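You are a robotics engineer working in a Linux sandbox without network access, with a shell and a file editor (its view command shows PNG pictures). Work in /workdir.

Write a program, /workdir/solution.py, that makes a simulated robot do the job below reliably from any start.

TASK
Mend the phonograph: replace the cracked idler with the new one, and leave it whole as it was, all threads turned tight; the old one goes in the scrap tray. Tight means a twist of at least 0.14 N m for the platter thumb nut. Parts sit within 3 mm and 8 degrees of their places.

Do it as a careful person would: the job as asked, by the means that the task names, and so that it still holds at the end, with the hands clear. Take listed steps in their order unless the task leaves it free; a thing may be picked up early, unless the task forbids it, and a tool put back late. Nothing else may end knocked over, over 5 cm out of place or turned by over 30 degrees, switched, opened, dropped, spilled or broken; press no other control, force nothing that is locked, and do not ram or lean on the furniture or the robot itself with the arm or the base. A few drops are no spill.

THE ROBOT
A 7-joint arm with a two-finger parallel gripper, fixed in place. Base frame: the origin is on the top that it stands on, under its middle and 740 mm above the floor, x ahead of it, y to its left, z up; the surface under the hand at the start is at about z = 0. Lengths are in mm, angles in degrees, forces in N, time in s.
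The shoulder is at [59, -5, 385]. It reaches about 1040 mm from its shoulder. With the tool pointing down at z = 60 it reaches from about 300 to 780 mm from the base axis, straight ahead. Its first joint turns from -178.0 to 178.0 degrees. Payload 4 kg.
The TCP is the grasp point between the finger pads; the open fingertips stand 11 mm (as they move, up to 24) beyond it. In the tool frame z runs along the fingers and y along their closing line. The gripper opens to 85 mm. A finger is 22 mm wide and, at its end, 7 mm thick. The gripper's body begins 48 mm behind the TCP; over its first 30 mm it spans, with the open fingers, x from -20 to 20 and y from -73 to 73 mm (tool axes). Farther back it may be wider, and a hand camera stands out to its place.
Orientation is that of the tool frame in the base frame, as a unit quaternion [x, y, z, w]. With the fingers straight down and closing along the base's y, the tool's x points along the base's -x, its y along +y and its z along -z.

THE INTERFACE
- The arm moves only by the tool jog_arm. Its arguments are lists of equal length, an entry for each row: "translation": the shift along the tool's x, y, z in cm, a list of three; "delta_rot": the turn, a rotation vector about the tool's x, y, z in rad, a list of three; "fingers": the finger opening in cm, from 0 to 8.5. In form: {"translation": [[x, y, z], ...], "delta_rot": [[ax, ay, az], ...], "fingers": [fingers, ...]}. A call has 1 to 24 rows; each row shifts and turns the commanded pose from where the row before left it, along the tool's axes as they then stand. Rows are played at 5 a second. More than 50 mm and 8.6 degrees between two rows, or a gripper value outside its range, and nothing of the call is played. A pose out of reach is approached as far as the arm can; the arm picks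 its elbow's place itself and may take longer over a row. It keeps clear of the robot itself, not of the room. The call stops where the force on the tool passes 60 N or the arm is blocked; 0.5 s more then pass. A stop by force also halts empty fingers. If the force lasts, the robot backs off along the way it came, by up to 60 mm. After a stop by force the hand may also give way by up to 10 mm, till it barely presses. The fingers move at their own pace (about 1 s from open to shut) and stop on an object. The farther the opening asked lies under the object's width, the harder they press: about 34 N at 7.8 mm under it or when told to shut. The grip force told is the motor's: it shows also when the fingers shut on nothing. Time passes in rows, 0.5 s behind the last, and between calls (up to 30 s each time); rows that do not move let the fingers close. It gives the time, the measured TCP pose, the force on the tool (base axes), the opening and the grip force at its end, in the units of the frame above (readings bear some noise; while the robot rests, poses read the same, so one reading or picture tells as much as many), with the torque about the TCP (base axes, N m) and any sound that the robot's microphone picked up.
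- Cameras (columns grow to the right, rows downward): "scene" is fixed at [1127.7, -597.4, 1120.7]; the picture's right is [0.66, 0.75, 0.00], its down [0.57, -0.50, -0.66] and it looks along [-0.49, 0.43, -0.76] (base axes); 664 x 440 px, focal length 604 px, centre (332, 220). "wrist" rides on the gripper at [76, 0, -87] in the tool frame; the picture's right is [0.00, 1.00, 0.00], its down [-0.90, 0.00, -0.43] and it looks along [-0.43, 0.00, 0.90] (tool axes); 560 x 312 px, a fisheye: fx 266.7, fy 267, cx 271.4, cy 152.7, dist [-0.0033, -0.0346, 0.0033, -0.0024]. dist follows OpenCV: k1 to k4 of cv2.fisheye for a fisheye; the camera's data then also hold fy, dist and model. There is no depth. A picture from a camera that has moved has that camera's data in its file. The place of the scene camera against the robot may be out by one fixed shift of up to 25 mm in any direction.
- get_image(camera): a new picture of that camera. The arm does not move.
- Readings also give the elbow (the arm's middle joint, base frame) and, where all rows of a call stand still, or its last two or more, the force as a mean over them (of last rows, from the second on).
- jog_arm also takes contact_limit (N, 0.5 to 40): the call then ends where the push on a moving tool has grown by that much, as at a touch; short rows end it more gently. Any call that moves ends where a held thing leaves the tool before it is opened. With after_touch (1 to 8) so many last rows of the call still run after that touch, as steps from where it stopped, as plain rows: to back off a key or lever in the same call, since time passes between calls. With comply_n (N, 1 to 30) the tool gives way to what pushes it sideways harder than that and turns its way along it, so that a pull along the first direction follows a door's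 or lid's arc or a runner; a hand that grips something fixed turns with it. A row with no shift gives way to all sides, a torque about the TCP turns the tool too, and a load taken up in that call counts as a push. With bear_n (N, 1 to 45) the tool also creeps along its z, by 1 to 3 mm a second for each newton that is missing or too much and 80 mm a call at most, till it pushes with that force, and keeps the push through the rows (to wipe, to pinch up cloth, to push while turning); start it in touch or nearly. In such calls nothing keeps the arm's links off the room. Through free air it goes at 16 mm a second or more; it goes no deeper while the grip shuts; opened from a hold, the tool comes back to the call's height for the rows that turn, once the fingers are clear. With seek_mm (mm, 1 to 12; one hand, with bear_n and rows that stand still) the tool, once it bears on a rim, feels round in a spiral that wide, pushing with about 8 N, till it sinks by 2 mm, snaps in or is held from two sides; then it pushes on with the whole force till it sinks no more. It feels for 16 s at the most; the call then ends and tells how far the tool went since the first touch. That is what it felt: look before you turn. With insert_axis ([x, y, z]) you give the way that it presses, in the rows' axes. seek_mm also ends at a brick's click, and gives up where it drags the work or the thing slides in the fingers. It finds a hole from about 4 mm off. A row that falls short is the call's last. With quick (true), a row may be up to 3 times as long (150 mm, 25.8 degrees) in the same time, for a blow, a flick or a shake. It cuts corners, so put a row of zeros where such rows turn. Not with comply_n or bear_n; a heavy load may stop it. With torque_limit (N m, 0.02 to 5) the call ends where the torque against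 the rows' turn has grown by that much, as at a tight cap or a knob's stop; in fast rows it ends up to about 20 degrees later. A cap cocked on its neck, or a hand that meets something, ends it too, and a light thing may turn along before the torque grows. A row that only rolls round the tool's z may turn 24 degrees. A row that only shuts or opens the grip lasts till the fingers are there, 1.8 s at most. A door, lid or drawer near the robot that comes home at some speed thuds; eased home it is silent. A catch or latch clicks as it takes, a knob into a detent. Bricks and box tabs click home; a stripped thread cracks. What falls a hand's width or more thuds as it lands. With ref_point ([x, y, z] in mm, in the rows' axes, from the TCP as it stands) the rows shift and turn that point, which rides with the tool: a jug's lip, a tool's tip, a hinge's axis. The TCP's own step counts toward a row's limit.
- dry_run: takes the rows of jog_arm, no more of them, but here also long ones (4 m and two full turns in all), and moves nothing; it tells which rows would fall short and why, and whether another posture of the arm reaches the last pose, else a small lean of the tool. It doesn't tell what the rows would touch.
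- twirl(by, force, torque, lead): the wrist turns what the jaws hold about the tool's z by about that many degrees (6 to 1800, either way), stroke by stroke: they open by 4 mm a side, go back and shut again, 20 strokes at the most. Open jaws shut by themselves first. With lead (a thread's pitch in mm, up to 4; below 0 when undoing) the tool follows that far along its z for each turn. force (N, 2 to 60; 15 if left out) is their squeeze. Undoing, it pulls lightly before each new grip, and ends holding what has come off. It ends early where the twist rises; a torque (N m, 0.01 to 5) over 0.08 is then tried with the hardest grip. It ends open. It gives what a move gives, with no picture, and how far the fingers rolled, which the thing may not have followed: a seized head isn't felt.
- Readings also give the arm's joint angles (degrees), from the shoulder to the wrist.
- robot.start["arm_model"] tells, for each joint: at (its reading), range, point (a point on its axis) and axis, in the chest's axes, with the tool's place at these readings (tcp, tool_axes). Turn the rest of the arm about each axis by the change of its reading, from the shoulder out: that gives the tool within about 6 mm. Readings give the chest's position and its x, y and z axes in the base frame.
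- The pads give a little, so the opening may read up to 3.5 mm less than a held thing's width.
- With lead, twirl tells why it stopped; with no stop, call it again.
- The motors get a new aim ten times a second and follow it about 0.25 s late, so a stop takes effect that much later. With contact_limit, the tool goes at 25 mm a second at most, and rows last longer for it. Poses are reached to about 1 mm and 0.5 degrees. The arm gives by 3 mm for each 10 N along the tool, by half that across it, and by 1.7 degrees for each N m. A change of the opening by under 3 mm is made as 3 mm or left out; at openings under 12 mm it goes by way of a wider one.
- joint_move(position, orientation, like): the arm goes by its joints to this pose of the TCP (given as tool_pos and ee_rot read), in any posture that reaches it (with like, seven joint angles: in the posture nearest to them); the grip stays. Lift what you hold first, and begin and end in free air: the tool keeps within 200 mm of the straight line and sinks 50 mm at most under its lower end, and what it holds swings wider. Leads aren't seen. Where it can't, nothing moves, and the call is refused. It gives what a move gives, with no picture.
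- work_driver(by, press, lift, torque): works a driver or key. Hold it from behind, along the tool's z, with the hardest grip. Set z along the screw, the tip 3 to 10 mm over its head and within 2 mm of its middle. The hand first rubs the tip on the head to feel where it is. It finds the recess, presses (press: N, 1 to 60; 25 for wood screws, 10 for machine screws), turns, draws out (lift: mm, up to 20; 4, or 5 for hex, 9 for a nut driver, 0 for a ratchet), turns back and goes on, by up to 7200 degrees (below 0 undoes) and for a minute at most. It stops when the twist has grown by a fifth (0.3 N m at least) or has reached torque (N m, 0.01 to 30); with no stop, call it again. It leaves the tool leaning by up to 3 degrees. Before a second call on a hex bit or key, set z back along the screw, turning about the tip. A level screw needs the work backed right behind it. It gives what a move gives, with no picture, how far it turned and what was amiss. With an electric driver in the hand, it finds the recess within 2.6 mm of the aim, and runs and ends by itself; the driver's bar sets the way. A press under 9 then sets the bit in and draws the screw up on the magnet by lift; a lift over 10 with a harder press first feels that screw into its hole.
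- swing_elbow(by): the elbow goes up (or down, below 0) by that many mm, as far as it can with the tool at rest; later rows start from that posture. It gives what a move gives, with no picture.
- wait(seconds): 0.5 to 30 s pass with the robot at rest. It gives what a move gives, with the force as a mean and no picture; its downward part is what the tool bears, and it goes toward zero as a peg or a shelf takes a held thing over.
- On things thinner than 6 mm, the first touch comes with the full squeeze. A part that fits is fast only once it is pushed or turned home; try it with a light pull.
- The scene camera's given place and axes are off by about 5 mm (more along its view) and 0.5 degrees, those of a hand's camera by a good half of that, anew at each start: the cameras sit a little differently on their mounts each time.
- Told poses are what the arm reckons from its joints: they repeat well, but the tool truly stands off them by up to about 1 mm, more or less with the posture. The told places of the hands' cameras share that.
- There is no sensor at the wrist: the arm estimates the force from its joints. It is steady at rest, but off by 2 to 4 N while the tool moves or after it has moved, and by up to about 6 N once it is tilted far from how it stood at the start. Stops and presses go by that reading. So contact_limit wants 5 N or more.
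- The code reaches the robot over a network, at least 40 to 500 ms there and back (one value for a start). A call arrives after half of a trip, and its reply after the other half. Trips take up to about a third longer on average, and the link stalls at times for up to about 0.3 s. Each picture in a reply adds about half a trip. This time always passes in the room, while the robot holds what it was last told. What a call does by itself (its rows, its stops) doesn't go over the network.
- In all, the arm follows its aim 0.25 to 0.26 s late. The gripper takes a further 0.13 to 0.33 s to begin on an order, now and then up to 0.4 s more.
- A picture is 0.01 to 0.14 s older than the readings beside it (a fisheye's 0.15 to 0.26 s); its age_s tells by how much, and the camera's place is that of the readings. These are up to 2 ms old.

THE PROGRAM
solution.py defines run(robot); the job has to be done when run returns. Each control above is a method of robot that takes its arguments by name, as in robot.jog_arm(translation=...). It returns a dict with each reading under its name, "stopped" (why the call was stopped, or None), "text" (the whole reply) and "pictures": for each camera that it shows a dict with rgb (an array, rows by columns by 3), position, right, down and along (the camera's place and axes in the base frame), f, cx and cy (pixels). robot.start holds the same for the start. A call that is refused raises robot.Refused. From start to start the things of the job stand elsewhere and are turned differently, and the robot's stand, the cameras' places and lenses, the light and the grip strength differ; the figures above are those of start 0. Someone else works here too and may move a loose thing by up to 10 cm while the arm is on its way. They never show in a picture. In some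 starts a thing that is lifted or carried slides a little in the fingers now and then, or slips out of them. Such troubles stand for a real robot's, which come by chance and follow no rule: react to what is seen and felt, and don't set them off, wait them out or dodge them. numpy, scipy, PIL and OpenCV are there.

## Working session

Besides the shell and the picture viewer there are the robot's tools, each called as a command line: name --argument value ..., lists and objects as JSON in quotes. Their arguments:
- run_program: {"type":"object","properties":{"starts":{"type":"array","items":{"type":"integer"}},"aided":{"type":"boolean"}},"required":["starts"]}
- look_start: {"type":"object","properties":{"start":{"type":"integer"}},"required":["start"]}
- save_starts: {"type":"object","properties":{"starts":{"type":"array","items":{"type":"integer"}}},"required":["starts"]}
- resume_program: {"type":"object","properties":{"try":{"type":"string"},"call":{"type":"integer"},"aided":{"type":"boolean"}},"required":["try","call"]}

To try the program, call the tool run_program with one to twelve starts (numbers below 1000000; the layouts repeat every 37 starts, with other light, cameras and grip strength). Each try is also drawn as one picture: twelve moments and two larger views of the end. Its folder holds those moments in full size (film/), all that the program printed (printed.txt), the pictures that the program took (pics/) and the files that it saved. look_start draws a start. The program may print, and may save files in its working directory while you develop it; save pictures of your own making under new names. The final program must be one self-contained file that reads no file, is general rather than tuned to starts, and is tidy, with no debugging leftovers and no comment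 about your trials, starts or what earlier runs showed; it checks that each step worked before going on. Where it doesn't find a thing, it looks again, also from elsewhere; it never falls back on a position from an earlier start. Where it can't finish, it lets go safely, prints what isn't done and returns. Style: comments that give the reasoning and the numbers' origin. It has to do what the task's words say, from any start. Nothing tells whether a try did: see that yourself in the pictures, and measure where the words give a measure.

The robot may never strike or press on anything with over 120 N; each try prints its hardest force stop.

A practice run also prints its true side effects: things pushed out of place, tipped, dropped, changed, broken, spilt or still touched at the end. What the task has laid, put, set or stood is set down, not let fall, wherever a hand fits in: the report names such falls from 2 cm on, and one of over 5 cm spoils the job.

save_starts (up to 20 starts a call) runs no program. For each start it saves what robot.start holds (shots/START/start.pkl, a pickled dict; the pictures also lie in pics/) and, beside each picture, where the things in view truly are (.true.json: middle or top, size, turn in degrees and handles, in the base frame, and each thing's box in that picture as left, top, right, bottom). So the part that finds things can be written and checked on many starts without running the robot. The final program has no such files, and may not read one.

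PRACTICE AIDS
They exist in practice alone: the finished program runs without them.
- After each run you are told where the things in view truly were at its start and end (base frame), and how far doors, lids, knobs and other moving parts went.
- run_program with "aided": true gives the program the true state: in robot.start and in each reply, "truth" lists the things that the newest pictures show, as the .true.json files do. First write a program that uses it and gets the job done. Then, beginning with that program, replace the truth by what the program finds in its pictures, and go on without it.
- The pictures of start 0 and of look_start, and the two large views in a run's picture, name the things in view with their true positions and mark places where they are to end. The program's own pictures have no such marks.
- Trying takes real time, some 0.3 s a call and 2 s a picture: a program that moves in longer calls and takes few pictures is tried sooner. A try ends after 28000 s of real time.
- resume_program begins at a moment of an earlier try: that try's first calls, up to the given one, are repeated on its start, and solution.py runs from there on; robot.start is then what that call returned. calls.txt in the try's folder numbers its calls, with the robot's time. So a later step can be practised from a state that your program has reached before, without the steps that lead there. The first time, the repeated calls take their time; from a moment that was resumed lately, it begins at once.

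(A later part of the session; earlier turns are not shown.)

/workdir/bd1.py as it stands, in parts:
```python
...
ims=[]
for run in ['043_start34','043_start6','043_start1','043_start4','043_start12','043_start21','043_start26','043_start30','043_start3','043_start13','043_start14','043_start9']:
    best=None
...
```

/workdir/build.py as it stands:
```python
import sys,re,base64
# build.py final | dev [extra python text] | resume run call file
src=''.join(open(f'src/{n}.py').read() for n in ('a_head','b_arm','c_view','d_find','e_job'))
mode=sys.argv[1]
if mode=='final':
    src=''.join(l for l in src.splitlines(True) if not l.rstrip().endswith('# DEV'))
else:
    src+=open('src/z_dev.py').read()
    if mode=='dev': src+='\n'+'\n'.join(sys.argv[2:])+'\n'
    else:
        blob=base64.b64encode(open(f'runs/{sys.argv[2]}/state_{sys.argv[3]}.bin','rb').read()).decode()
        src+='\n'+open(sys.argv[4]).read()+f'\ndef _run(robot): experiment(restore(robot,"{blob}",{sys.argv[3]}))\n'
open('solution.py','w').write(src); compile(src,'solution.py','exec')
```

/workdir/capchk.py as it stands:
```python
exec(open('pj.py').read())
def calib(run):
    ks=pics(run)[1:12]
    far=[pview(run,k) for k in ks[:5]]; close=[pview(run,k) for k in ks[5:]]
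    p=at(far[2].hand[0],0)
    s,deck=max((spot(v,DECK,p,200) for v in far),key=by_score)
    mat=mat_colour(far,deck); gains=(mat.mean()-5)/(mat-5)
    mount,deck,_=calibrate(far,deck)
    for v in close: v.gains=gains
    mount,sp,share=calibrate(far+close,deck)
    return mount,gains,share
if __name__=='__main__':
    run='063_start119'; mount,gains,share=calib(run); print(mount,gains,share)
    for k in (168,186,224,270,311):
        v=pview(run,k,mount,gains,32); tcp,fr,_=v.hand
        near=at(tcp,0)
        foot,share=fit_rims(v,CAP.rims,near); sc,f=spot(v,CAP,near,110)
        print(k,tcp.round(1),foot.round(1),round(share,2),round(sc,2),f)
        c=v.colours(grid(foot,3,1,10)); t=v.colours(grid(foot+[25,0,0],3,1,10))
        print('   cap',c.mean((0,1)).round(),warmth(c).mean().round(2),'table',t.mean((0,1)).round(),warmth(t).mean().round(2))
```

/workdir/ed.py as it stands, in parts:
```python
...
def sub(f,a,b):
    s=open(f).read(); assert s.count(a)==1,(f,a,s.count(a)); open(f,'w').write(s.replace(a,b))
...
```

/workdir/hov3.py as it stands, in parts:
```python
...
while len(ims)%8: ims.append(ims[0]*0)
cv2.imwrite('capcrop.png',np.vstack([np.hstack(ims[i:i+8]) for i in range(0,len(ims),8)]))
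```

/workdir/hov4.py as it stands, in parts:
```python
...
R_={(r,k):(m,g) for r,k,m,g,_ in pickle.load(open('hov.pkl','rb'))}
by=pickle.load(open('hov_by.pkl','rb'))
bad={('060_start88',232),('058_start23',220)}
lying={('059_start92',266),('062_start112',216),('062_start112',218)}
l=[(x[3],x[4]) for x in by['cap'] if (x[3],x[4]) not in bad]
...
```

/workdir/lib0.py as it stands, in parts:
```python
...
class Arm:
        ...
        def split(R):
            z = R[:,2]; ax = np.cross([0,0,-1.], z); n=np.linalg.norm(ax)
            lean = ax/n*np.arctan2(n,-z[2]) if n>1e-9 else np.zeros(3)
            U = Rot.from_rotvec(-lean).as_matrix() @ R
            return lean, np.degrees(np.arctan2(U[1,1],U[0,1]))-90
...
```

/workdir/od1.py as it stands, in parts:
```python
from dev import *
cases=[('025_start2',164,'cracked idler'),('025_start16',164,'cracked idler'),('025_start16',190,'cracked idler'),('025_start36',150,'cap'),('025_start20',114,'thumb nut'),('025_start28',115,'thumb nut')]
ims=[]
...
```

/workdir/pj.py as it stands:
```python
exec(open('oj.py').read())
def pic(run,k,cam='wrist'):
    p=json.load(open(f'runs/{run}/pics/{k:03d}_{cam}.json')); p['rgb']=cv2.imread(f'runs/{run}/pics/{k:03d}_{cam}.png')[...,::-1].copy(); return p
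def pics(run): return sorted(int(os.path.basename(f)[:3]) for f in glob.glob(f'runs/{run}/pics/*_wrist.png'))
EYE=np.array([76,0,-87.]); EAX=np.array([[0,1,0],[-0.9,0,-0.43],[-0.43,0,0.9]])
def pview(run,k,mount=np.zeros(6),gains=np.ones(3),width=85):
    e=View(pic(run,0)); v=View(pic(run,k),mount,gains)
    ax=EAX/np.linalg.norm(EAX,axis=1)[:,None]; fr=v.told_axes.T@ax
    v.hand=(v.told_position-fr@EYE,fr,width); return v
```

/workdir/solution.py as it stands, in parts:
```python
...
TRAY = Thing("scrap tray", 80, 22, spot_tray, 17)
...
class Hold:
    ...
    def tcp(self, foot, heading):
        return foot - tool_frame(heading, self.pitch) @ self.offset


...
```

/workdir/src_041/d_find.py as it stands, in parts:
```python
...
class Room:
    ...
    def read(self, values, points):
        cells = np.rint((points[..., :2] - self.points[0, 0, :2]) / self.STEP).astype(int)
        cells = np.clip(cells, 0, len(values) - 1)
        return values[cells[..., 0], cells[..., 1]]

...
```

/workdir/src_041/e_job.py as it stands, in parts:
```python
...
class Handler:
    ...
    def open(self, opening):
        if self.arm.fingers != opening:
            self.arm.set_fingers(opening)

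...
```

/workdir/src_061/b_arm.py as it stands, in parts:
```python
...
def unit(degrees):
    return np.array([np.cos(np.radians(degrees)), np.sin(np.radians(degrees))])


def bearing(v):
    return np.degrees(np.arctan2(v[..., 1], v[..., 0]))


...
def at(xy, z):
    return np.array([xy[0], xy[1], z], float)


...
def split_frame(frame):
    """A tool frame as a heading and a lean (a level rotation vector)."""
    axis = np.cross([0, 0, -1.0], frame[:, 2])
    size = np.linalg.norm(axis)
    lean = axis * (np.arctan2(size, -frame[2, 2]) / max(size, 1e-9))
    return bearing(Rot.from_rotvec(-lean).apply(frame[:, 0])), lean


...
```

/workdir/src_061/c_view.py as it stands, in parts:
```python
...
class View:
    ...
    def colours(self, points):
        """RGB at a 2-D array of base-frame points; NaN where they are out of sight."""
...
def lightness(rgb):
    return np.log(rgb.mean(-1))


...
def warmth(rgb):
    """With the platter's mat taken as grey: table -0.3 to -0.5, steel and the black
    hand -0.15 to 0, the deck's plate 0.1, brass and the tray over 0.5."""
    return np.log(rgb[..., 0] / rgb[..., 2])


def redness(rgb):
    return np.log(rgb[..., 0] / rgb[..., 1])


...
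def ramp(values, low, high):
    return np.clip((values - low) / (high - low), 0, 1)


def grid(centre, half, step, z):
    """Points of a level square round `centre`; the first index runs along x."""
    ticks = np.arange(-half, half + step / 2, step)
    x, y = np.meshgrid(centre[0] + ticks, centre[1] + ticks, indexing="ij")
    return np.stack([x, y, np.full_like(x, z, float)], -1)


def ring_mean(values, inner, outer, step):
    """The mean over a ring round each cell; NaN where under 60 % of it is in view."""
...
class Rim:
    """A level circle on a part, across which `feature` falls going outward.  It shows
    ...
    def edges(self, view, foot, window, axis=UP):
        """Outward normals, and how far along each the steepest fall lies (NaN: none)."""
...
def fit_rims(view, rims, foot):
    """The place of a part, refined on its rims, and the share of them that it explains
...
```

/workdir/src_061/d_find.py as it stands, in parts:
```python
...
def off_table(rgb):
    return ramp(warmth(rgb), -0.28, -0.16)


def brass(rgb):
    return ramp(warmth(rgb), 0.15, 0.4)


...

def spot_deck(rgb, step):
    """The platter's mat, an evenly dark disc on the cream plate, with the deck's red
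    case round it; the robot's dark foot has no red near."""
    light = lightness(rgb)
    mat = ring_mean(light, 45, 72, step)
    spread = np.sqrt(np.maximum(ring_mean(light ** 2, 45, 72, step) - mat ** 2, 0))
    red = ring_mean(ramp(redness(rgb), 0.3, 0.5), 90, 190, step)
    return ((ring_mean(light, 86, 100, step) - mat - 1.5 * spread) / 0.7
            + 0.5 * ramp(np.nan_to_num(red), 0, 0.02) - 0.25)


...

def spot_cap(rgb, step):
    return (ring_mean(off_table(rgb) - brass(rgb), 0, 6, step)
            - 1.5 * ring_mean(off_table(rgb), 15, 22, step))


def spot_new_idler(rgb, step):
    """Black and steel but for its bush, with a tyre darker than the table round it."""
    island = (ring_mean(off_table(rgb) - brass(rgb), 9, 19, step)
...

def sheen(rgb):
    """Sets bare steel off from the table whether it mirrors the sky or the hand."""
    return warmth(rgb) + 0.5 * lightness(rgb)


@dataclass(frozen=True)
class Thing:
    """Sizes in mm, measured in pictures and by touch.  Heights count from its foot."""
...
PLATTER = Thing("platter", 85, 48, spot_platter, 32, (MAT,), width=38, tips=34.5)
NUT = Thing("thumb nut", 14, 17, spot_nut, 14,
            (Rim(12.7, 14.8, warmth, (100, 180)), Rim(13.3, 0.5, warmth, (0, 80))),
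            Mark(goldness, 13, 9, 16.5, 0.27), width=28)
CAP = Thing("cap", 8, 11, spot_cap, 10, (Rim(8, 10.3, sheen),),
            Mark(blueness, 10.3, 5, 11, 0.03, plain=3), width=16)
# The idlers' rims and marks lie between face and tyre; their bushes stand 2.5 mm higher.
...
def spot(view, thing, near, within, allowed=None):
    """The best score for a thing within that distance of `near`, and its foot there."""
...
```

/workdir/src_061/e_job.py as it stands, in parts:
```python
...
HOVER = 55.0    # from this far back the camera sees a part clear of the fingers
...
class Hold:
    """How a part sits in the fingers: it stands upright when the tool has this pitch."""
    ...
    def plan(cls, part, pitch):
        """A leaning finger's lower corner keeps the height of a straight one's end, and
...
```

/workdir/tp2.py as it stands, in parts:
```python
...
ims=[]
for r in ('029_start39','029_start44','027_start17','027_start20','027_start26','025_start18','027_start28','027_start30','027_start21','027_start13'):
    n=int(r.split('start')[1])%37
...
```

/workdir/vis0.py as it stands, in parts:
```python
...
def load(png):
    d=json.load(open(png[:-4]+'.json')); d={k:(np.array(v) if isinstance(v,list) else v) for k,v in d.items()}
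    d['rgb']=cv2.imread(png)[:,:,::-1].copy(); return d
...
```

```bash
cd /workdir && ls runs | sed 's/_.*//' | sort | uniq -c | tr '\n' ' '; cat > hov5.py <<'E'
exec(open('capchk.py').read().split("if __name__")[0])
from multiprocessing import Pool
def one(run):
    try: mount,gains,share=calib(run)
    except Exception as e: return []
    if share<0.8: return []
    out=[]
    for k in pics(run)[12:]:
        v=pview(run,k,mount,gains,32); tcp,fr,_=v.hand
        h,lean=split_frame(fr); pitch=np.degrees(np.arcsin(np.clip(fr[2,0],-1,1)))
        near=tcp+HOVER*fr[:,2]+fr@Hold.plan(CAP,pitch).offset
        if abs(near[2])>4: continue
        near[2]=0
        c=v.colours(grid(near,3,1,10)); r=np.array([v.colours(grid(near+at(19*unit(a),0),1,1,0)) for a in range(0,360,30)])
        if not (np.nanmedian(warmth(r))<-0.2 and np.nanmean(warmth(c))<0.2 and np.nanmean(redness(c))<0.1): continue
        sh=max(fit_rims(v,(Rim(8,10.3,f),),near)[1] for f in (sheen,lightness,warmth))
        if sh>0.3: out.append((run,k,mount,gains,near,pitch,np.nanmean(warmth(c))-np.nanmedian(warmth(r)),np.nanmean(lightness(c))-np.nanmedian(lightness(r))))
    return out
if __name__=='__main__':
    runs=[r[5:] for r in sorted(glob.glob('runs/0[2-6]*_start*')) if os.path.exists(r+'/pics/000_wrist.png')]
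    with Pool(2) as p: R_=sum(p.map(one,runs),[])
    pickle.dump(R_,open('hov5.pkl','wb')); print(len(runs),len(R_))
E
time OMP_NUM_THREADS=1 python hov5.py
```

```text
      1 002       1 004       1 005       1 006       1 007       1 008       1 009       1 010       1 011       1 012       1 013       1 014      12 015       2 016       1 017       6 018       6 019       1 020       1 021      12 022      12 023      12 024      12 025       1 026      12 027       1 028      12 029       1 030       4 031       1 032       3 033       3 034       6 035       8 036       1 037       1 038       1 039      12 040      10 041      12 042      12 043       1 044       1 045       4 046       4 047      12 048       1 049       1 050       1 051       1 052       1 053       1 054       1 055       1 056       9 057       9 058      12 059       4 060      12 061      12 062      12 063 233 448
real	2m44.299s
user	4m2.759s
sys	0m18.688s
```

```bash
cd /workdir && cat > hov6.py <<'E'
exec(open('pj.py').read())
L=pickle.load(open('hov5.pkl','rb'))
dw=np.array([x[6] for x in L]); dl=np.array([x[7] for x in L])
print('dwarm',np.percentile(dw,[0,1,5,50,100]).round(2),'dlight',np.percentile(dl,[0,1,5,50,100]).round(2),'dsheen',np.percentile(dw+dl/2,[0,1,5,50,100]).round(2))
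feats={'sheen':sheen,'w+l':lambda c:warmth(c)+lightness(c),'w+2l':lambda c:warmth(c)/2+lightness(c),'l':lightness}
rows=[]
for run,k,m,g,near,pitch,w,l in L:
    v=pview(run,k,m,g,32)
    r={n:fit_rims(v,(Rim(8,10.3,f),),near) for n,f in feats.items()}
    r['60']=fit_rims(v,(Rim(8,10.3,sheen,(60,180)),),near)
    r['30']=fit_rims(v,(Rim(8,10.3,feats['w+l'],(30,180)),),near)
    rows.append((run,k,v,r,w,l,pitch,spot(v,CAP,near,110)[0]))
ims=[]
for run,k,v,r,w,l,pitch,sc in sorted(rows,key=lambda x:min(x[3]['w+2l'][1],x[3]['l'][1]))[:40]:
    foot=r['w+2l'][0]; e=unit(bearing(v.position-foot)); t=np.linspace(-20,20,200)
    P=at(foot,10.3)+t[:,None,None]*np.r_[e,0]+t[None,:,None]*np.r_[-e[1],e[0],0]
    i=np.nan_to_num(v.colours(P)).clip(0,255).astype(np.uint8)[...,::-1].copy()
    for a in range(0,360,20): cv2.circle(i,(int(100+40*np.cos(np.radians(a))),int(100+40*np.sin(np.radians(a)))),1,(0,0,255),-1)
    cv2.putText(i,f'{run[:3]}/{run[9:]} {k} p{pitch:.0f} s{sc:.2f}',(2,14),0,0.42,(0,255,255),1); cv2.putText(i,' '.join(f'{100*x[1]:.0f}' for x in r.values()),(2,195),0,0.5,(0,255,255),1); ims.append(i)
cv2.imwrite('capcrop.png',np.vstack([np.hstack(ims[i:i+8]) for i in range(0,len(ims),8)]))
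for n in rows[0][3]: print(n,np.percentile([x[3][n][1] for x in rows],[1,3,5,10,25,50]).round(2))
print(np.sort([x[7] for x in rows])[:30].round(2))
E
python hov6.py
```

```text
dwarm [0.13 0.15 0.26 0.35 0.52] dlight [-0.11  0.01  0.13  0.54  1.01] dsheen [0.12 0.31 0.4  0.62 0.84]
sheen [0.42 0.54 0.66 0.79 0.86 0.91]
w+l [0.35 0.48 0.76 0.84 0.89 0.93]
w+2l [0.43 0.48 0.79 0.85 0.9  0.94]
l [0.37 0.49 0.83 0.88 0.91 0.94]
60 [0.6  0.81 0.9  0.97 0.98 1.  ]
30 [0.46 0.64 0.82 0.84 0.89 0.93]
[0.   0.35 0.36 0.37 0.52 0.57 0.58 0.61 0.66 0.67 0.67 0.68 0.69 0.7
 0.7  0.76 0.81 0.81 0.82 0.82 0.82 0.82 0.83 0.84 0.84 0.86 0.87 0.89
 0.89 0.9 ]
```

View /workdir/capcrop.png

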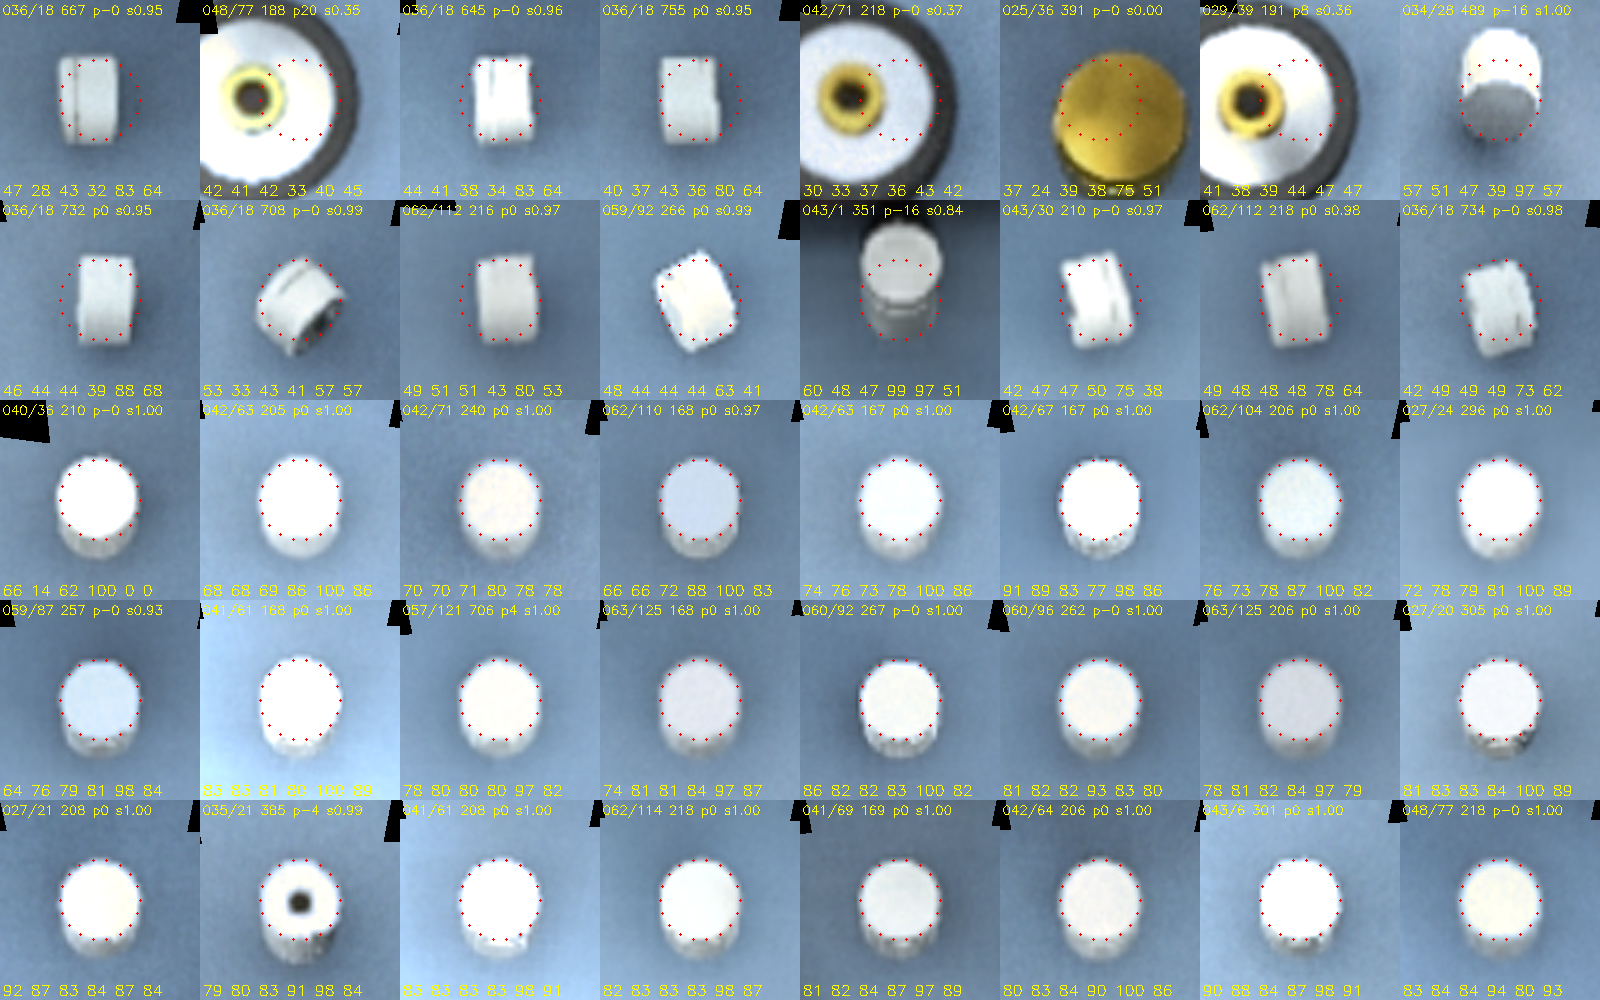

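```bash
cd /workdir && cat > hov7.py <<'E'
exec(open('pj.py').read())
import dataclasses
L=pickle.load(open('hov5.pkl','rb'))
other={('048_start77',188),('042_start71',218),('025_start36',391),('029_start39',191)}
lying={('036_start18',k) for k in (667,645,755,732,708,734)}|{('062_start112',216),('062_start112',218),('059_start92',266),('043_start30',210)}
opts={'old':(Rim(8,10.3,sheen),)}
for a in (45,60,75,90): opts[a]=(Rim(8,10.3,sheen,(a,180)),Rim(8,10.3,lightness,(0,a)))
def spot_cap2(rgb, step):
    top, round_it = (ring_mean(sheen(rgb), *ring, step) for ring in ((0, 6), (15, 22)))
    steel = np.maximum(ring_mean(off_table(rgb), 0, 6, step), ramp(top - round_it, 0.1, 0.3))
    return (steel - ring_mean(brass(rgb), 0, 6, step)
            - 1.5 * ring_mean(off_table(rgb), 15, 22, step))
CAP2=dataclasses.replace(CAP,spot=spot_cap2)
out={n:[] for n in opts}; sp=[]
for run,k,m,g,near,pitch,w,l in L:
    if (run,k) in other: continue
    v=pview(run,k,m,g,32)
    ref=fit_rims(v,(Rim(8,10.3,sheen,(60,180)),),spot(v,CAP2,near,110)[1])[0]
    ref=fit_rims(v,(Rim(8,10.3,sheen,(60,180)),),ref)[0]
    for n,r in opts.items():
        f,sh=fit_rims(v,r,near)
        if sh<0.8: f,sh=fit_rims(v,r,spot(v,CAP2 if n!='old' else CAP,near,110)[1])
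        out[n].append(((run,k) in lying,sh,np.linalg.norm(f-ref),run,k))
    a,fa=spot(v,CAP,near,110); b,fb=spot(v,CAP2,near,110)
    away=lambda p:np.linalg.norm(p[...,:2]-ref[:2],axis=-1)>20
    sp.append((a,b,np.linalg.norm(fa-ref),np.linalg.norm(fb-ref),spot(v,CAP,near,160,away)[0],spot(v,CAP2,near,160,away)[0]))
for n,o in out.items():
    up=[x for x in o if not x[0]]
    print(n,'up',np.sort([x[1] for x in up])[:12].round(2),'err',np.sort([x[2] for x in up])[-12:].round(1),'lying',np.sort([x[1] for x in o if x[0]]).round(2))
    print('    ',[x[3:] for x in sorted(up,key=lambda x:-x[2])[:4]])
sp=np.array(sp)
for j,n in enumerate(['old','new']): print(n,'score',np.sort(sp[:,j])[:10].round(2),'dist',np.sort(sp[:,2+j])[-6:].round(1),'false',np.sort(sp[:,4+j])[-8:].round(2))
E
time python hov7.py
```

```text
old up [0.27 0.56 0.59 0.61 0.62 0.64 0.64 0.67 0.67 0.67 0.68 0.68] err [0.8 0.9 1.2 1.5 1.6 1.7 1.7 1.8 1.8 2.1 3.4 8.2] lying [0.37 0.41 0.47 0.48 0.49 0.5  0.5  0.51 0.52 0.53]
     [('043_start1', 351), ('034_start28', 489), ('063_start119', 270), ('027_start24', 215)]
45 up [0.66 0.73 0.74 0.74 0.77 0.78 0.78 0.79 0.79 0.8  0.8  0.82] err [0.3 0.3 0.3 0.3 0.3 0.3 0.3 0.3 0.3 0.4 0.5 0.6] lying [0.33 0.38 0.39 0.42 0.44 0.48 0.48 0.49 0.51 0.57]
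     [('063_start129', 207), ('035_start33', 229), ('058_start121', 227), ('041_start61', 168)]
60 up [0.72 0.74 0.74 0.76 0.77 0.78 0.79 0.79 0.8  0.8  0.81 0.81] err [0.3 0.3 0.3 0.3 0.3 0.3 0.3 0.3 0.3 0.4 0.5 0.6] lying [0.36 0.36 0.4  0.43 0.47 0.49 0.49 0.49 0.51 0.52]
     [('063_start129', 207), ('035_start33', 229), ('058_start121', 227), ('058_start10', 257)]
75 up [0.69 0.72 0.73 0.74 0.74 0.77 0.77 0.78 0.78 0.79 0.8  0.81] err [0.3 0.3 0.3 0.3 0.3 0.3 0.3 0.3 0.4 0.4 0.5 0.6] lying [0.31 0.34 0.43 0.44 0.47 0.49 0.49 0.5  0.51 0.52]
     [('063_start129', 207), ('035_start33', 229), ('058_start121', 227), ('031_start10', 226)]
90 up [0.72 0.76 0.77 0.77 0.77 0.77 0.78 0.79 0.8  0.8  0.82 0.82] err [0.3 0.3 0.3 0.3 0.3 0.3 0.3 0.4 0.4 0.4 0.5 0.7] lying [0.35 0.38 0.42 0.42 0.43 0.48 0.5  0.52 0.52 0.54]
     [('063_start129', 207), ('035_start33', 229), ('058_start121', 227), ('031_start10', 226)]
old score [0.52 0.57 0.58 0.61 0.66 0.67 0.67 0.68 0.69 0.7 ] dist [5.7 5.8 6.2 6.3 6.6 8.3] false [0.75 0.75 0.76 0.76 0.78 0.79 0.8  0.81]
new score [0.76 0.77 0.77 0.78 0.78 0.8  0.83 0.86 0.89 0.92] dist [6.2 6.3 6.3 6.4 7.4 8.4] false [0.75 0.76 0.76 0.77 0.78 0.79 0.8  0.81]
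real	1m20.269s
user	1m15.328s
sys	0m4.394s
```

```bash
cd /workdir && cat ed.py | head -30 && python - <<'E'
exec(open('ed.py').read())
sub(D,'''def spot_cap(rgb, step):
    return (ring_mean(off_table(rgb) - brass(rgb), 0, 6, step)
            - 1.5 * ring_mean(off_table(rgb), 15, 22, step))
''','''def spot_cap(rgb, step):
    """Where its top mirrors the sky it is nearly as blue as the table, but outshines it."""
    shine = ring_mean(sheen(rgb), 0, 6, step) - ring_mean(sheen(rgb), 15, 22, step)
    steel = np.maximum(ring_mean(off_table(rgb), 0, 6, step), ramp(shine, 0.1, 0.3))
    return (steel - ring_mean(brass(rgb), 0, 6, step)
            - 1.5 * ring_mean(off_table(rgb), 15, 22, step))
''')
blk='''def sheen(rgb):
    """Sets bare steel off from the table whether it mirrors the sky or the hand."""
    return warmth(rgb) + 0.5 * lightness(rgb)


'''
sub(D,blk,'')
sub(D,'def spot_deck(rgb, step):',blk+'def spot_deck(rgb, step):')
sub(D,'''CAP = Thing("cap", 8, 11, spot_cap, 10, (Rim(8, 10.3, sheen),),
''','''# Towards the camera the cap's top borders on its own side, which is only darker.
CAP = Thing("cap", 8, 11, spot_cap, 10,
            (Rim(8, 10.3, sheen, (60, 180)), Rim(8, 10.3, lightness, (0, 60))),
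''')
E
diff src_061/d_find.py src/d_find.py
cat > hov3.py <<'E'
exec(open('pj.py').read())
R_={(r,k):(m,g) for r,k,m,g,_ in pickle.load(open('hov.pkl','rb'))}
by=pickle.load(open('hov_by.pkl','rb'))
l=sorted([x for x in by['thumb nut'] if x[0]>0.4],key=lambda x:x[0])
ims=[]
for sh,sc,d,run,k,_ in l[:16]:
    v=pview(run,k,*R_[run,k],44); near=at(v.hand[0],0)
    foot,_=fit_rims(v,NUT.rims,near)
    e=unit(bearing(v.position-foot)); t=np.linspace(-25,25,200)
    P=at(foot,14.8)+t[:,None,None]*np.r_[e,0]+t[None,:,None]*np.r_[-e[1],e[0],0]
    i=np.nan_to_num(v.colours(P)).clip(0,255).astype(np.uint8)[...,::-1].copy()
    for a in range(0,360,20): cv2.circle(i,(int(100+50.8*np.cos(np.radians(a))),int(100+50.8*np.sin(np.radians(a)))),1,(0,0,255),-1)
    cv2.putText(i,f'{run[:3]}/{run[9:]} {k}',(2,14),0,0.45,(0,255,255),1); cv2.putText(i,f'{sh:.2f} {sc:.2f}',(2,195),0,0.5,(0,255,255),1); ims.append(i)
cv2.imwrite('capcrop.png',np.vstack([np.hstack(ims[i:i+8]) for i in range(0,len(ims),8)]))
E
python hov3.py
```

```text
A='src/a_head.py';B='src/b_arm.py';C='src/c_view.py';D='src/d_find.py';J='src/e_job.py'
def sub(f,a,b):
    s=open(f).read(); assert s.count(a)==1,(f,a,s.count(a)); open(f,'w').write(s.replace(a,b))
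def between(f,a,b,new):
    s=open(f).read(); assert s.count(a)==1,(a,s.count(a)); i=s.index(a); k=s.index(b,i+1); open(f,'w').write(s[:i]+new+s[k:])
23a24,28
> def sheen(rgb):
>     """Sets bare steel off from the table whether it mirrors the sky or the hand."""
>     return warmth(rgb) + 0.5 * lightness(rgb)
> 
> 
49c54,57
<     return (ring_mean(off_table(rgb) - brass(rgb), 0, 6, step)
---
>     """Where its top mirrors the sky it is nearly as blue as the table, but outshines it."""
>     shine = ring_mean(sheen(rgb), 0, 6, step) - ring_mean(sheen(rgb), 15, 22, step)
>     steel = np.maximum(ring_mean(off_table(rgb), 0, 6, step), ramp(shine, 0.1, 0.3))
>     return (steel - ring_mean(brass(rgb), 0, 6, step)
78,82d85
< def sheen(rgb):
<     """Sets bare steel off from the table whether it mirrors the sky or the hand."""
<     return warmth(rgb) + 0.5 * lightness(rgb)
< 
< 
105c108,110
< CAP = Thing("cap", 8, 11, spot_cap, 10, (Rim(8, 10.3, sheen),),
---
> # Towards the camera the cap's top borders on its own side, which is only darker.
> CAP = Thing("cap", 8, 11, spot_cap, 10,
>             (Rim(8, 10.3, sheen, (60, 180)), Rim(8, 10.3, lightness, (0, 60))),
```

View /workdir/capcrop.png

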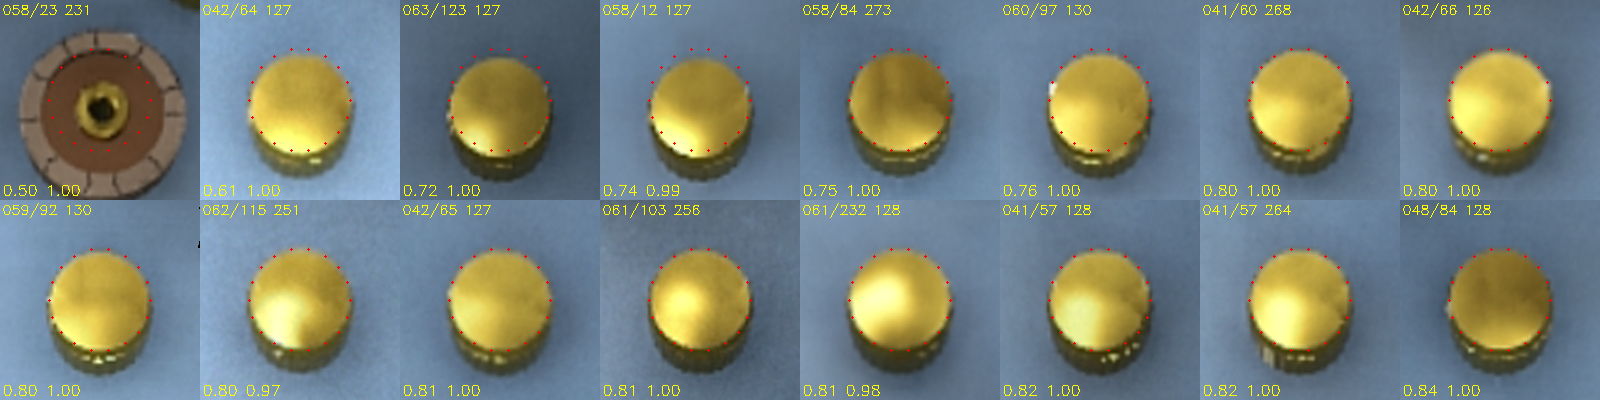

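```bash
cd /workdir && cat > hov8.py <<'E'
exec(open('pj.py').read())
R_={(r,k):(m,g) for r,k,m,g,_ in pickle.load(open('hov.pkl','rb'))}
by=pickle.load(open('hov_by.pkl','rb'))
l=sorted([x for x in by['thumb nut'] if x[0]>0.55],key=lambda x:x[0])
for sh,sc,d,run,k,_ in l[:8]:
    v=pview(run,k,*R_[run,k],44); near=at(v.hand[0],0)
    f1,s1=fit_rims(v,NUT.rims,near); f=spot(v,NUT,near,110)[1]; f2,s2=fit_rims(v,NUT.rims,f); f3,s3=fit_rims(v,NUT.rims,f2)
    print(run,k,(f1-near).round(1),round(s1,2),(f-near).round(1),(f2-near).round(1),round(s2,2),(f3-near).round(1),round(s3,2))
    if sh<0.745:
        for r in NUT.rims: print(np.round(r.edges(v,f3,3)[1],1))
E
python hov8.py
```

```text
042_start64 127 [-0.1  0.4  0. ] 0.61 [ 1.  -0.5  0. ] [ 0.7 -0.4  0. ] 0.85 [ 0.7 -0.4  0. ] 0.85
[-0.8 -0.7 -0.5 -0.7 -0.7 -0.7 -0.5 -0.7 -0.7 -0.7 -0.5 -0.3 -0.2 -0.2
 -0.3 -0.3 -0.3 -0.1 -0.1  0.  -0.1 -0.1 -0.4 -0.4 -0.6 -0.5 -0.6 -0.6
 -0.5 -0.5 -0.5 -0.4 -0.3 -0.3 -0.4 -0.4 -0.4 -0.7 -0.8 -0.7]
[-1.4 -1.7 -1.9 -2.3 -2.3 -1.5 -2.  -1.7 -1.8 -1.6 -0.7 -0.4 -0.5 -0.5
 -0.4 -0.3 -0.3 -0.4 -0.5 -0.6 -0.5 -0.5 -0.4 -0.2 -0.4 -0.6 -0.6 -0.7
 -0.9 -0.1 -0.1 -0.5 -0.7 -2.2 -2.3 -2.2 -2.  -1.9 -0.8 -0.7]
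063_start123 127 [-1.1 -0.6  0. ] 0.72 [ 2.5 -0.5  0. ] [ 0.8 -0.5  0. ] 0.88 [ 0.8 -0.5  0. ] 0.88
[-0.2 -0.2 -0.3 -0.3 -0.2 -0.5 -0.6 -0.5 -0.3 -0.3 -0.2 -0.1 -0.3 -0.3
 -0.1 -0.4 -0.4 -0.   0.   0.2 -0.1  0.  -0.7 -0.6 -0.4 -0.3 -0.3 -0.2
 -0.3 -0.2 -0.5 -0.4 -0.4 -0.2 -0.2 -0.3 -0.3 -0.2 -0.2 -0.2]
[-1.3 -1.7 -2.1 -2.3 -2.5 -2.5 -2.4 -2.4 -0.6 -0.6 -0.4 -0.2 -0.2 -0.3
 -0.3 -0.1 -0.3 -0.3 -0.2 -0.2 -0.2 -0.2 -0.1 -0.2 -0.3 -0.2 -0.2 -0.2
 -0.2 -0.   0.1 -0.2 -0.3 -1.3 -1.9 -2.4 -2.1 -1.8 -1.4 -1.1]
058_start12 127 [-0.9  0.1  0. ] 0.74 [1. 1. 0.] [1.1 0.8 0. ] 0.89 [1.1 0.8 0. ] 0.89
[-0.6 -0.6 -0.6 -0.6 -0.5 -0.5 -0.6 -0.6 -0.6 -0.4 -0.5 -0.5 -0.6 -0.5
 -0.5 -0.5 -0.5 -0.7 -0.2 -0.1  0.1 -0.1 -0.8 -0.7 -0.5 -0.5 -0.6 -0.5
 -0.6 -0.5 -0.5 -0.5 -0.5 -0.4 -0.4 -0.5 -0.6 -0.5 -0.6 -0.6]
[-1.3 -1.6 -2.  -2.3 -2.5 -2.4 -2.3 -0.9 -0.6 -0.4 -0.5 -0.8 -0.7 -0.4
 -0.4 -0.6 -0.5 -0.5 -0.7 -0.6 -0.3 -0.3 -0.6 -0.6 -0.4 -0.2 -0.4 -0.4
 -0.3 -0.6 -1.4 -0.3 -0.4 -2.4 -2.1 -2.1 -1.9 -1.9 -2.3 -2.2]
058_start84 273 [0.6 0.6 0. ] 0.75 [-0.5  2.5  0. ] [0.5 1.1 0. ] 0.86 [0.5 1.1 0. ] 0.85
060_start97 130 [-1.1 -1.1  0. ] 0.76 [1. 1. 0.] [-1.1 -1.1  0. ] 0.76 [-1.1 -1.1  0. ] 0.75
041_start60 268 [-0.1 -1.   0. ] 0.8 [ 1.  -0.5  0. ] [-0.1 -1.   0. ] 0.8 [-0.1 -1.   0. ] 0.8
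042_start66 126 [-0.6 -1.   0. ] 0.8 [-0.5 -0.5  0. ] [-0.6 -1.   0. ] 0.8 [-0.6 -1.   0. ] 0.8
059_start92 130 [1.2 0.2 0. ] 0.8 [ 2.5 -2.   0. ] [ 1.4 -0.3  0. ] 0.9 [ 1.4 -0.3  0. ] 0.9
```

```bash
cd /workdir && python build.py final && wc -l solution.py && diff final_061.py solution.py | wc -l; grep -nE "\blog\(|[^_]mark\(|keep\(|traceback|DEV" solution.py | grep -v "np.log" ; awk 'length>100' solution.py | wc -l; python -c "
import importlib.util as u; s=u.spec_from_file_location('s','solution.py'); m=u.module_from_spec(s); import sys; sys.modules['s']=m; s.loader.exec_module(m); print(m.run)"
```

```text
1924 solution.py
25
0
<function run at 0x7f7f06924e00>
```

run_program --starts '[133,135,136,137,138,139,140,141,142,143,144,145]'

```text
start 133: the program ran to its end; ended at 754 s after 361 calls; force stops 0; side effects: none; picture: runs/064_start133/film.png
truly, at the start (base frame, mm): phonograph deck middle [487.0, 1.0, 61.0], turned 30.0 degrees; new idler middle [708.0, -86.0, 6.0], turned -33.0 degrees; phonograph platter middle [461.0, -14.0, 87.0], turned 30.0 degrees; platter thumb nut middle [461.0, -14.0, 120.0], turned 30.0 degrees; scrap tray top [860.0, -100.0, 4.0], turned -12.0 degrees
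truly, at the end (base frame, mm): phonograph deck middle [486.0, 1.0, 61.0], turned 30.0 degrees; phonograph platter middle [460.0, -13.0, 87.0], turned 31.0 degrees; platter thumb nut middle [460.0, -14.0, 120.0], turned 99.0 degrees; cracked idler middle [860.0, -99.0, 10.0], turned 78.0 degrees; scrap tray top [860.0, -101.0, 4.0], turned -12.0 degrees; phonograph leaflet middle [654.0, 304.0, 133.0], turned 3.0 degrees
Trouble: the scrap tray has gone from its place
Trouble: the scrap tray has gone from its place
The phonograph is mended.

start 135: the program ran to its end; ended at 583 s after 301 calls; force stops 0; side effects: none; picture: runs/064_start135/film.png
truly, at the start (base frame, mm): phonograph deck middle [463.0, -9.0, 61.0], turned 25.0 degrees; new idler middle [685.0, -215.0, 6.0], turned -117.0 degrees; phonograph platter middle [436.0, -22.0, 87.0], turned 25.0 degrees; platter thumb nut middle [436.0, -22.0, 120.0], turned 25.0 degrees; scrap tray top [711.0, 10.0, 4.0], turned -101.0 degrees; scrap tray middle [711.0, 10.0, 11.0], turned -101.0 degrees
truly, at the end (base frame, mm): phonograph deck middle [463.0, -9.0, 61.0], turned 25.0 degrees; phonograph platter middle [435.0, -22.0, 87.0], turned 25.0 degrees; platter thumb nut middle [436.0, -22.0, 120.0], turned 93.0 degrees; cracked idler middle [709.0, 10.0, 10.0], turned 102.0 degrees; scrap tray top [711.0, 10.0, 4.0], turned -101.0 degrees; phonograph leaflet middle [546.0, 282.0, 133.0], turned 1.0 degrees; scrap tray middle [711.0, 10.0, 11.0], turned -101.0 degrees
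The phonograph is mended.

start 136: the program ran to its end; ended at 619 s after 313 calls; force stops 0; side effects: none; picture: runs/064_start136/film.png
truly, at the start (base frame, mm): phonograph deck middle [397.0, 23.0, 61.0], turned -28.0 degrees; new idler middle [665.0, -98.0, 6.0], turned 30.0 degrees; phonograph platter middle [370.0, 37.0, 87.0], turned -28.0 degrees; platter thumb nut middle [370.0, 37.0, 120.0], turned -28.0 degrees; scrap tray top [710.0, 75.0, 4.0], turned 14.0 degrees; phonograph leaflet middle [525.0, 341.0, 133.0], turned 9.0 degrees
truly, at the end (base frame, mm): phonograph deck middle [397.0, 22.0, 61.0], turned -28.0 degrees; phonograph platter middle [371.0, 37.0, 87.0], turned -28.0 degrees; platter thumb nut middle [370.0, 37.0, 120.0], turned 47.0 degrees; cracked idler middle [710.0, 75.0, 10.0], turned 152.0 degrees; scrap tray top [710.0, 75.0, 4.0], turned 14.0 degrees; phonograph leaflet middle [525.0, 341.0, 133.0], turned 9.0 degrees; scrap tray middle [710.0, 75.0, 11.0], turned 14.0 degrees
The phonograph is mended.

start 137: the program ran to its end; ended at 563 s after 298 calls; force stops 0; side effects: none; picture: runs/064_start137/film.png
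truly, at the start (base frame, mm): phonograph deck middle [305.0, -268.0, 61.0], turned -24.0 degrees; new idler middle [382.0, -525.0, 6.0], turned 169.0 degrees; phonograph platter middle [277.0, -256.0, 87.0], turned -24.0 degrees; platter thumb nut middle [277.0, -256.0, 120.0], turned -24.0 degrees; scrap tray top [528.0, -416.0, 4.0], turned -13.0 degrees
truly, at the end (base frame, mm): phonograph deck middle [304.0, -267.0, 61.0], turned -24.0 degrees; phonograph platter middle [277.0, -255.0, 87.0], turned -23.0 degrees; platter thumb nut middle [277.0, -255.0, 120.0], turned 51.0 degrees; cracked idler middle [526.0, -415.0, 10.0], turned 88.0 degrees; scrap tray top [528.0, -416.0, 4.0], turned -13.0 degrees; phonograph leaflet middle [544.0, -90.0, 133.0], turned -43.0 degrees; scrap tray middle [528.0, -416.0, 11.0], turned -13.0 degrees
The phonograph is mended.

start 138: the program ran to its end; ended at 590 s after 301 calls; force stops 0; side effects: none; picture: runs/064_start138/film.png
truly, at the start (base frame, mm): phonograph deck middle [447.0, 2.0, 61.0], turned 1.0 degrees; new idler middle [698.0, -129.0, 6.0], turned -26.0 degrees; phonograph platter middle [417.0, 2.0, 87.0], turned 1.0 degrees; platter thumb nut middle [417.0, 2.0, 120.0], turned 1.0 degrees; scrap tray top [784.0, -10.0, 4.0], turned -159.0 degrees; phonograph leaflet middle [643.0, 254.0, 133.0], turned 1.0 degrees
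truly, at the end (base frame, mm): phonograph deck middle [447.0, 2.0, 61.0], turned 0.0 degrees; phonograph platter middle [416.0, 2.0, 87.0], turned 1.0 degrees; platter thumb nut middle [417.0, 2.0, 120.0], turned 75.0 degrees; cracked idler middle [783.0, -11.0, 10.0], turned 100.0 degrees; scrap tray top [785.0, -10.0, 4.0], turned -159.0 degrees; phonograph leaflet middle [643.0, 254.0, 133.0], turned 1.0 degrees; scrap tray middle [785.0, -10.0, 11.0], turned -159.0 degrees
The phonograph is mended.

start 139: the program ran to its end; ended at 590 s after 303 calls; force stops 0; side effects: none; picture: runs/064_start139/film.png
truly, at the start (base frame, mm): phonograph deck middle [461.0, 25.0, 61.0], turned -24.0 degrees; new idler middle [725.0, -132.0, 6.0], turned 14.0 degrees; phonograph platter middle [434.0, 37.0, 87.0], turned -24.0 degrees; platter thumb nut middle [434.0, 37.0, 120.0], turned -24.0 degrees; scrap tray top [767.0, -13.0, 4.0], turned -9.0 degrees; phonograph leaflet middle [634.0, 345.0, 133.0], turned 3.0 degrees
truly, at the end (base frame, mm): phonograph deck middle [461.0, 25.0, 61.0], turned -24.0 degrees; phonograph platter middle [434.0, 37.0, 87.0], turned -26.0 degrees; platter thumb nut middle [434.0, 37.0, 120.0], turned 51.0 degrees; cracked idler middle [768.0, -13.0, 10.0], turned 114.0 degrees; scrap tray top [768.0, -13.0, 4.0], turned -9.0 degrees; phonograph leaflet middle [634.0, 345.0, 133.0], turned 3.0 degrees; scrap tray middle [768.0, -13.0, 11.0], turned -9.0 degrees
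The phonograph is mended.

start 140: the program ran to its end; ended at 680 s after 346 calls; force stops 0; side effects: none; picture: runs/064_start140/film.png
truly, at the start (base frame, mm): phonograph deck middle [350.0, 218.0, 61.0], turned -1.0 degrees; new idler middle [656.0, 338.0, 6.0], turned 108.0 degrees; phonograph platter middle [320.0, 218.0, 87.0], turned -1.0 degrees; platter thumb nut middle [320.0, 218.0, 120.0], turned -1.0 degrees; scrap tray top [517.0, 464.0, 4.0], turned 49.0 degrees
truly, at the end (base frame, mm): phonograph deck middle [351.0, 217.0, 61.0], turned 0.0 degrees; phonograph platter middle [321.0, 217.0, 87.0], turned -1.0 degrees; platter thumb nut middle [321.0, 217.0, 120.0], turned 74.0 degrees; cracked idler middle [517.0, 464.0, 10.0], turned 146.0 degrees; scrap tray top [517.0, 464.0, 4.0], turned 49.0 degrees; phonograph leaflet middle [242.0, 547.0, 133.0], turned 50.0 degrees; scrap tray middle [517.0, 464.0, 11.0], turned 49.0 degrees
Trouble: the fingers missed the cap
The phonograph is mended.

start 141: the program ran to its end; ended at 558 s after 301 calls; force stops 0; side effects: none; picture: runs/064_start141/film.png
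truly, at the start (base frame, mm): phonograph deck middle [444.0, -73.0, 61.0], turned -21.0 degrees; new idler middle [662.0, -254.0, 6.0], turned 177.0 degrees; phonograph platter middle [416.0, -62.0, 87.0], turned -21.0 degrees; platter thumb nut middle [416.0, -62.0, 120.0], turned -21.0 degrees; scrap tray top [736.0, -72.0, 4.0], turned 33.0 degrees; scrap tray middle [736.0, -72.0, 11.0], turned 33.0 degrees; phonograph leaflet middle [547.0, 254.0, 133.0], turned 0.0 degrees
truly, at the end (base frame, mm): phonograph deck middle [444.0, -73.0, 61.0], turned -21.0 degrees; phonograph platter middle [416.0, -62.0, 87.0], turned -21.0 degrees; platter thumb nut middle [416.0, -62.0, 120.0], turned 46.0 degrees; cracked idler middle [734.0, -71.0, 10.0], turned 109.0 degrees; scrap tray top [736.0, -72.0, 4.0], turned 33.0 degrees; phonograph leaflet middle [547.0, 254.0, 133.0], turned 0.0 degrees; scrap tray middle [736.0, -72.0, 11.0], turned 33.0 degrees
The phonograph is mended.

start 142: the program ran to its end; ended at 574 s after 303 calls; force stops 0; side effects: none; picture: runs/064_start142/film.png
truly, at the start (base frame, mm): phonograph deck middle [407.0, 62.0, 61.0], turned -5.0 degrees; new idler middle [396.0, -97.0, 6.0], turned -106.0 degrees; phonograph platter middle [377.0, 65.0, 87.0], turned -5.0 degrees; platter thumb nut middle [377.0, 65.0, 120.0], turned -5.0 degrees; scrap tray top [663.0, -44.0, 4.0], turned 106.0 degrees; phonograph leaflet middle [503.0, 346.0, 133.0], turned 4.0 degrees
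truly, at the end (base frame, mm): phonograph deck middle [407.0, 62.0, 61.0], turned -5.0 degrees; phonograph platter middle [377.0, 65.0, 87.0], turned -5.0 degrees; platter thumb nut middle [377.0, 65.0, 120.0], turned 69.0 degrees; cracked idler middle [660.0, -43.0, 10.0], turned 97.0 degrees; scrap tray top [663.0, -44.0, 4.0], turned 106.0 degrees; phonograph leaflet middle [503.0, 346.0, 133.0], turned 4.0 degrees; scrap tray middle [663.0, -44.0, 11.0], turned 106.0 degrees
The phonograph is mended.

start 143: the program ran to its end; ended at 624 s after 313 calls; force stops 0; side effects: none; picture: runs/064_start143/film.png
truly, at the start (base frame, mm): phonograph deck middle [284.0, 315.0, 61.0], turned 64.0 degrees; new idler middle [480.0, 546.0, 6.0], turned -58.0 degrees; phonograph platter middle [271.0, 288.0, 87.0], turned 64.0 degrees; platter thumb nut middle [271.0, 288.0, 120.0], turned 64.0 degrees; scrap tray top [613.0, 605.0, 4.0], turned 164.0 degrees
truly, at the end (base frame, mm): phonograph deck middle [284.0, 315.0, 61.0], turned 64.0 degrees; phonograph platter middle [270.0, 288.0, 87.0], turned 64.0 degrees; platter thumb nut middle [271.0, 288.0, 120.0], turned 136.0 degrees; cracked idler middle [613.0, 606.0, 10.0], turned 178.0 degrees; scrap tray top [613.0, 605.0, 4.0], turned 163.0 degrees; phonograph leaflet middle [125.0, 613.0, 133.0], turned 41.0 degrees
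The phonograph is mended.

start 144: the program ran to its end; ended at 708 s after 380 calls; force stops 0; side effects: none; picture: runs/064_start144/film.png
truly, at the start (base frame, mm): phonograph deck middle [434.0, -128.0, 61.0], turned -4.0 degrees; new idler middle [826.0, -277.0, 6.0], turned 162.0 degrees; phonograph platter middle [404.0, -126.0, 87.0], turned -4.0 degrees; platter thumb nut middle [404.0, -126.0, 120.0], turned -4.0 degrees; scrap tray top [741.0, -109.0, 4.0], turned -89.0 degrees
truly, at the end (base frame, mm): phonograph deck middle [434.0, -128.0, 61.0], turned -4.0 degrees; phonograph platter middle [404.0, -126.0, 87.0], turned -6.0 degrees; platter thumb nut middle [404.0, -126.0, 120.0], turned 57.0 degrees; cracked idler middle [742.0, -111.0, 10.0], turned 138.0 degrees; scrap tray top [741.0, -109.0, 4.0], turned -89.0 degrees; phonograph leaflet middle [589.0, 164.0, 133.0], turned 5.0 degrees; scrap tray middle [741.0, -109.0, 11.0], turned -89.0 degrees
Trouble: a move fell short: stopped in row 6: the held thing left the tool; the commanded pose is now the measured one
Trouble: the cracked idler slipped out of the fingers
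Trouble: a move fell short: stopped in row 10: the held thing left the tool; the commanded pose is now the measured one
Trouble: the new idler slipped out of the fingers
The phonograph is mended.

start 145: the program ran to its end; ended at 680 s after 352 calls; force stops 0; side effects: none; picture: runs/064_start145/film.png
truly, at the start (base frame, mm): phonograph deck middle [260.0, -337.0, 61.0], turned -82.0 degrees; new idler middle [369.0, -644.0, 6.0], turned 40.0 degrees; phonograph platter middle [256.0, -307.0, 87.0], turned -82.0 degrees; platter thumb nut middle [256.0, -307.0, 120.0], turned -82.0 degrees; scrap tray top [480.0, -530.0, 4.0], turned -118.0 degrees
truly, at the end (base frame, mm): phonograph deck middle [260.0, -337.0, 61.0], turned -82.0 degrees; phonograph platter middle [256.0, -307.0, 87.0], turned -85.0 degrees; platter thumb nut middle [256.0, -307.0, 120.0], turned 5.0 degrees; cracked idler middle [478.0, -529.0, 10.0], turned 93.0 degrees; scrap tray top [480.0, -530.0, 4.0], turned -118.0 degrees; scrap tray middle [480.0, -530.0, 11.0], turned -118.0 degrees; phonograph leaflet middle [659.0, -269.0, 133.0], turned -45.0 degrees
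Trouble: the fingers missed the new idler
The phonograph is mended.
```

```bash
cd /workdir && cp solution.py final_064.py && cat > tr.py <<'E'
exec(open('capchk.py').read().split("if __name__")[0])
run='064_start133'; mount,gains,share=calib(run); print(gains)
ims=[]
for k in pics(run)[12:]:
    v=pview(run,k,mount,gains,44); tcp=v.hand[0]
    if np.linalg.norm(tcp[:2]-[860,-100])<130 and tcp[2]<200:
        s,f=spot(v,TRAY,np.array([860,-100,0.]),130); print(k,tcp.round(),round(s,2),f)
        i=cv2.imread(f'runs/{run}/pics/{k:03d}_wrist.png'); cv2.putText(i,f'{k} {s:.2f}',(5,20),0,0.6,(0,255,255),2); ims.append(i)
while len(ims)%3: ims.append(ims[0]*0)
cv2.imwrite('tr.png',np.vstack([np.hstack(ims[i:i+3]) for i in range(0,len(ims),3)]))
E
python tr.py
```

```text
[1.00520842 0.99181767 1.00307784]
180 [818. -98.  74.] 0.35 [ 861.16666667 -101.            0.        ]
210 [830. -75.  76.] 0.23 [ 861.16666667 -101.            0.        ]
239 [830. -74.  76.] 0.7 [ 861.16666667 -101.            0.        ]
246 [856. -96. 138.] 0.61 [ 861.16666667 -101.            0.        ]
```

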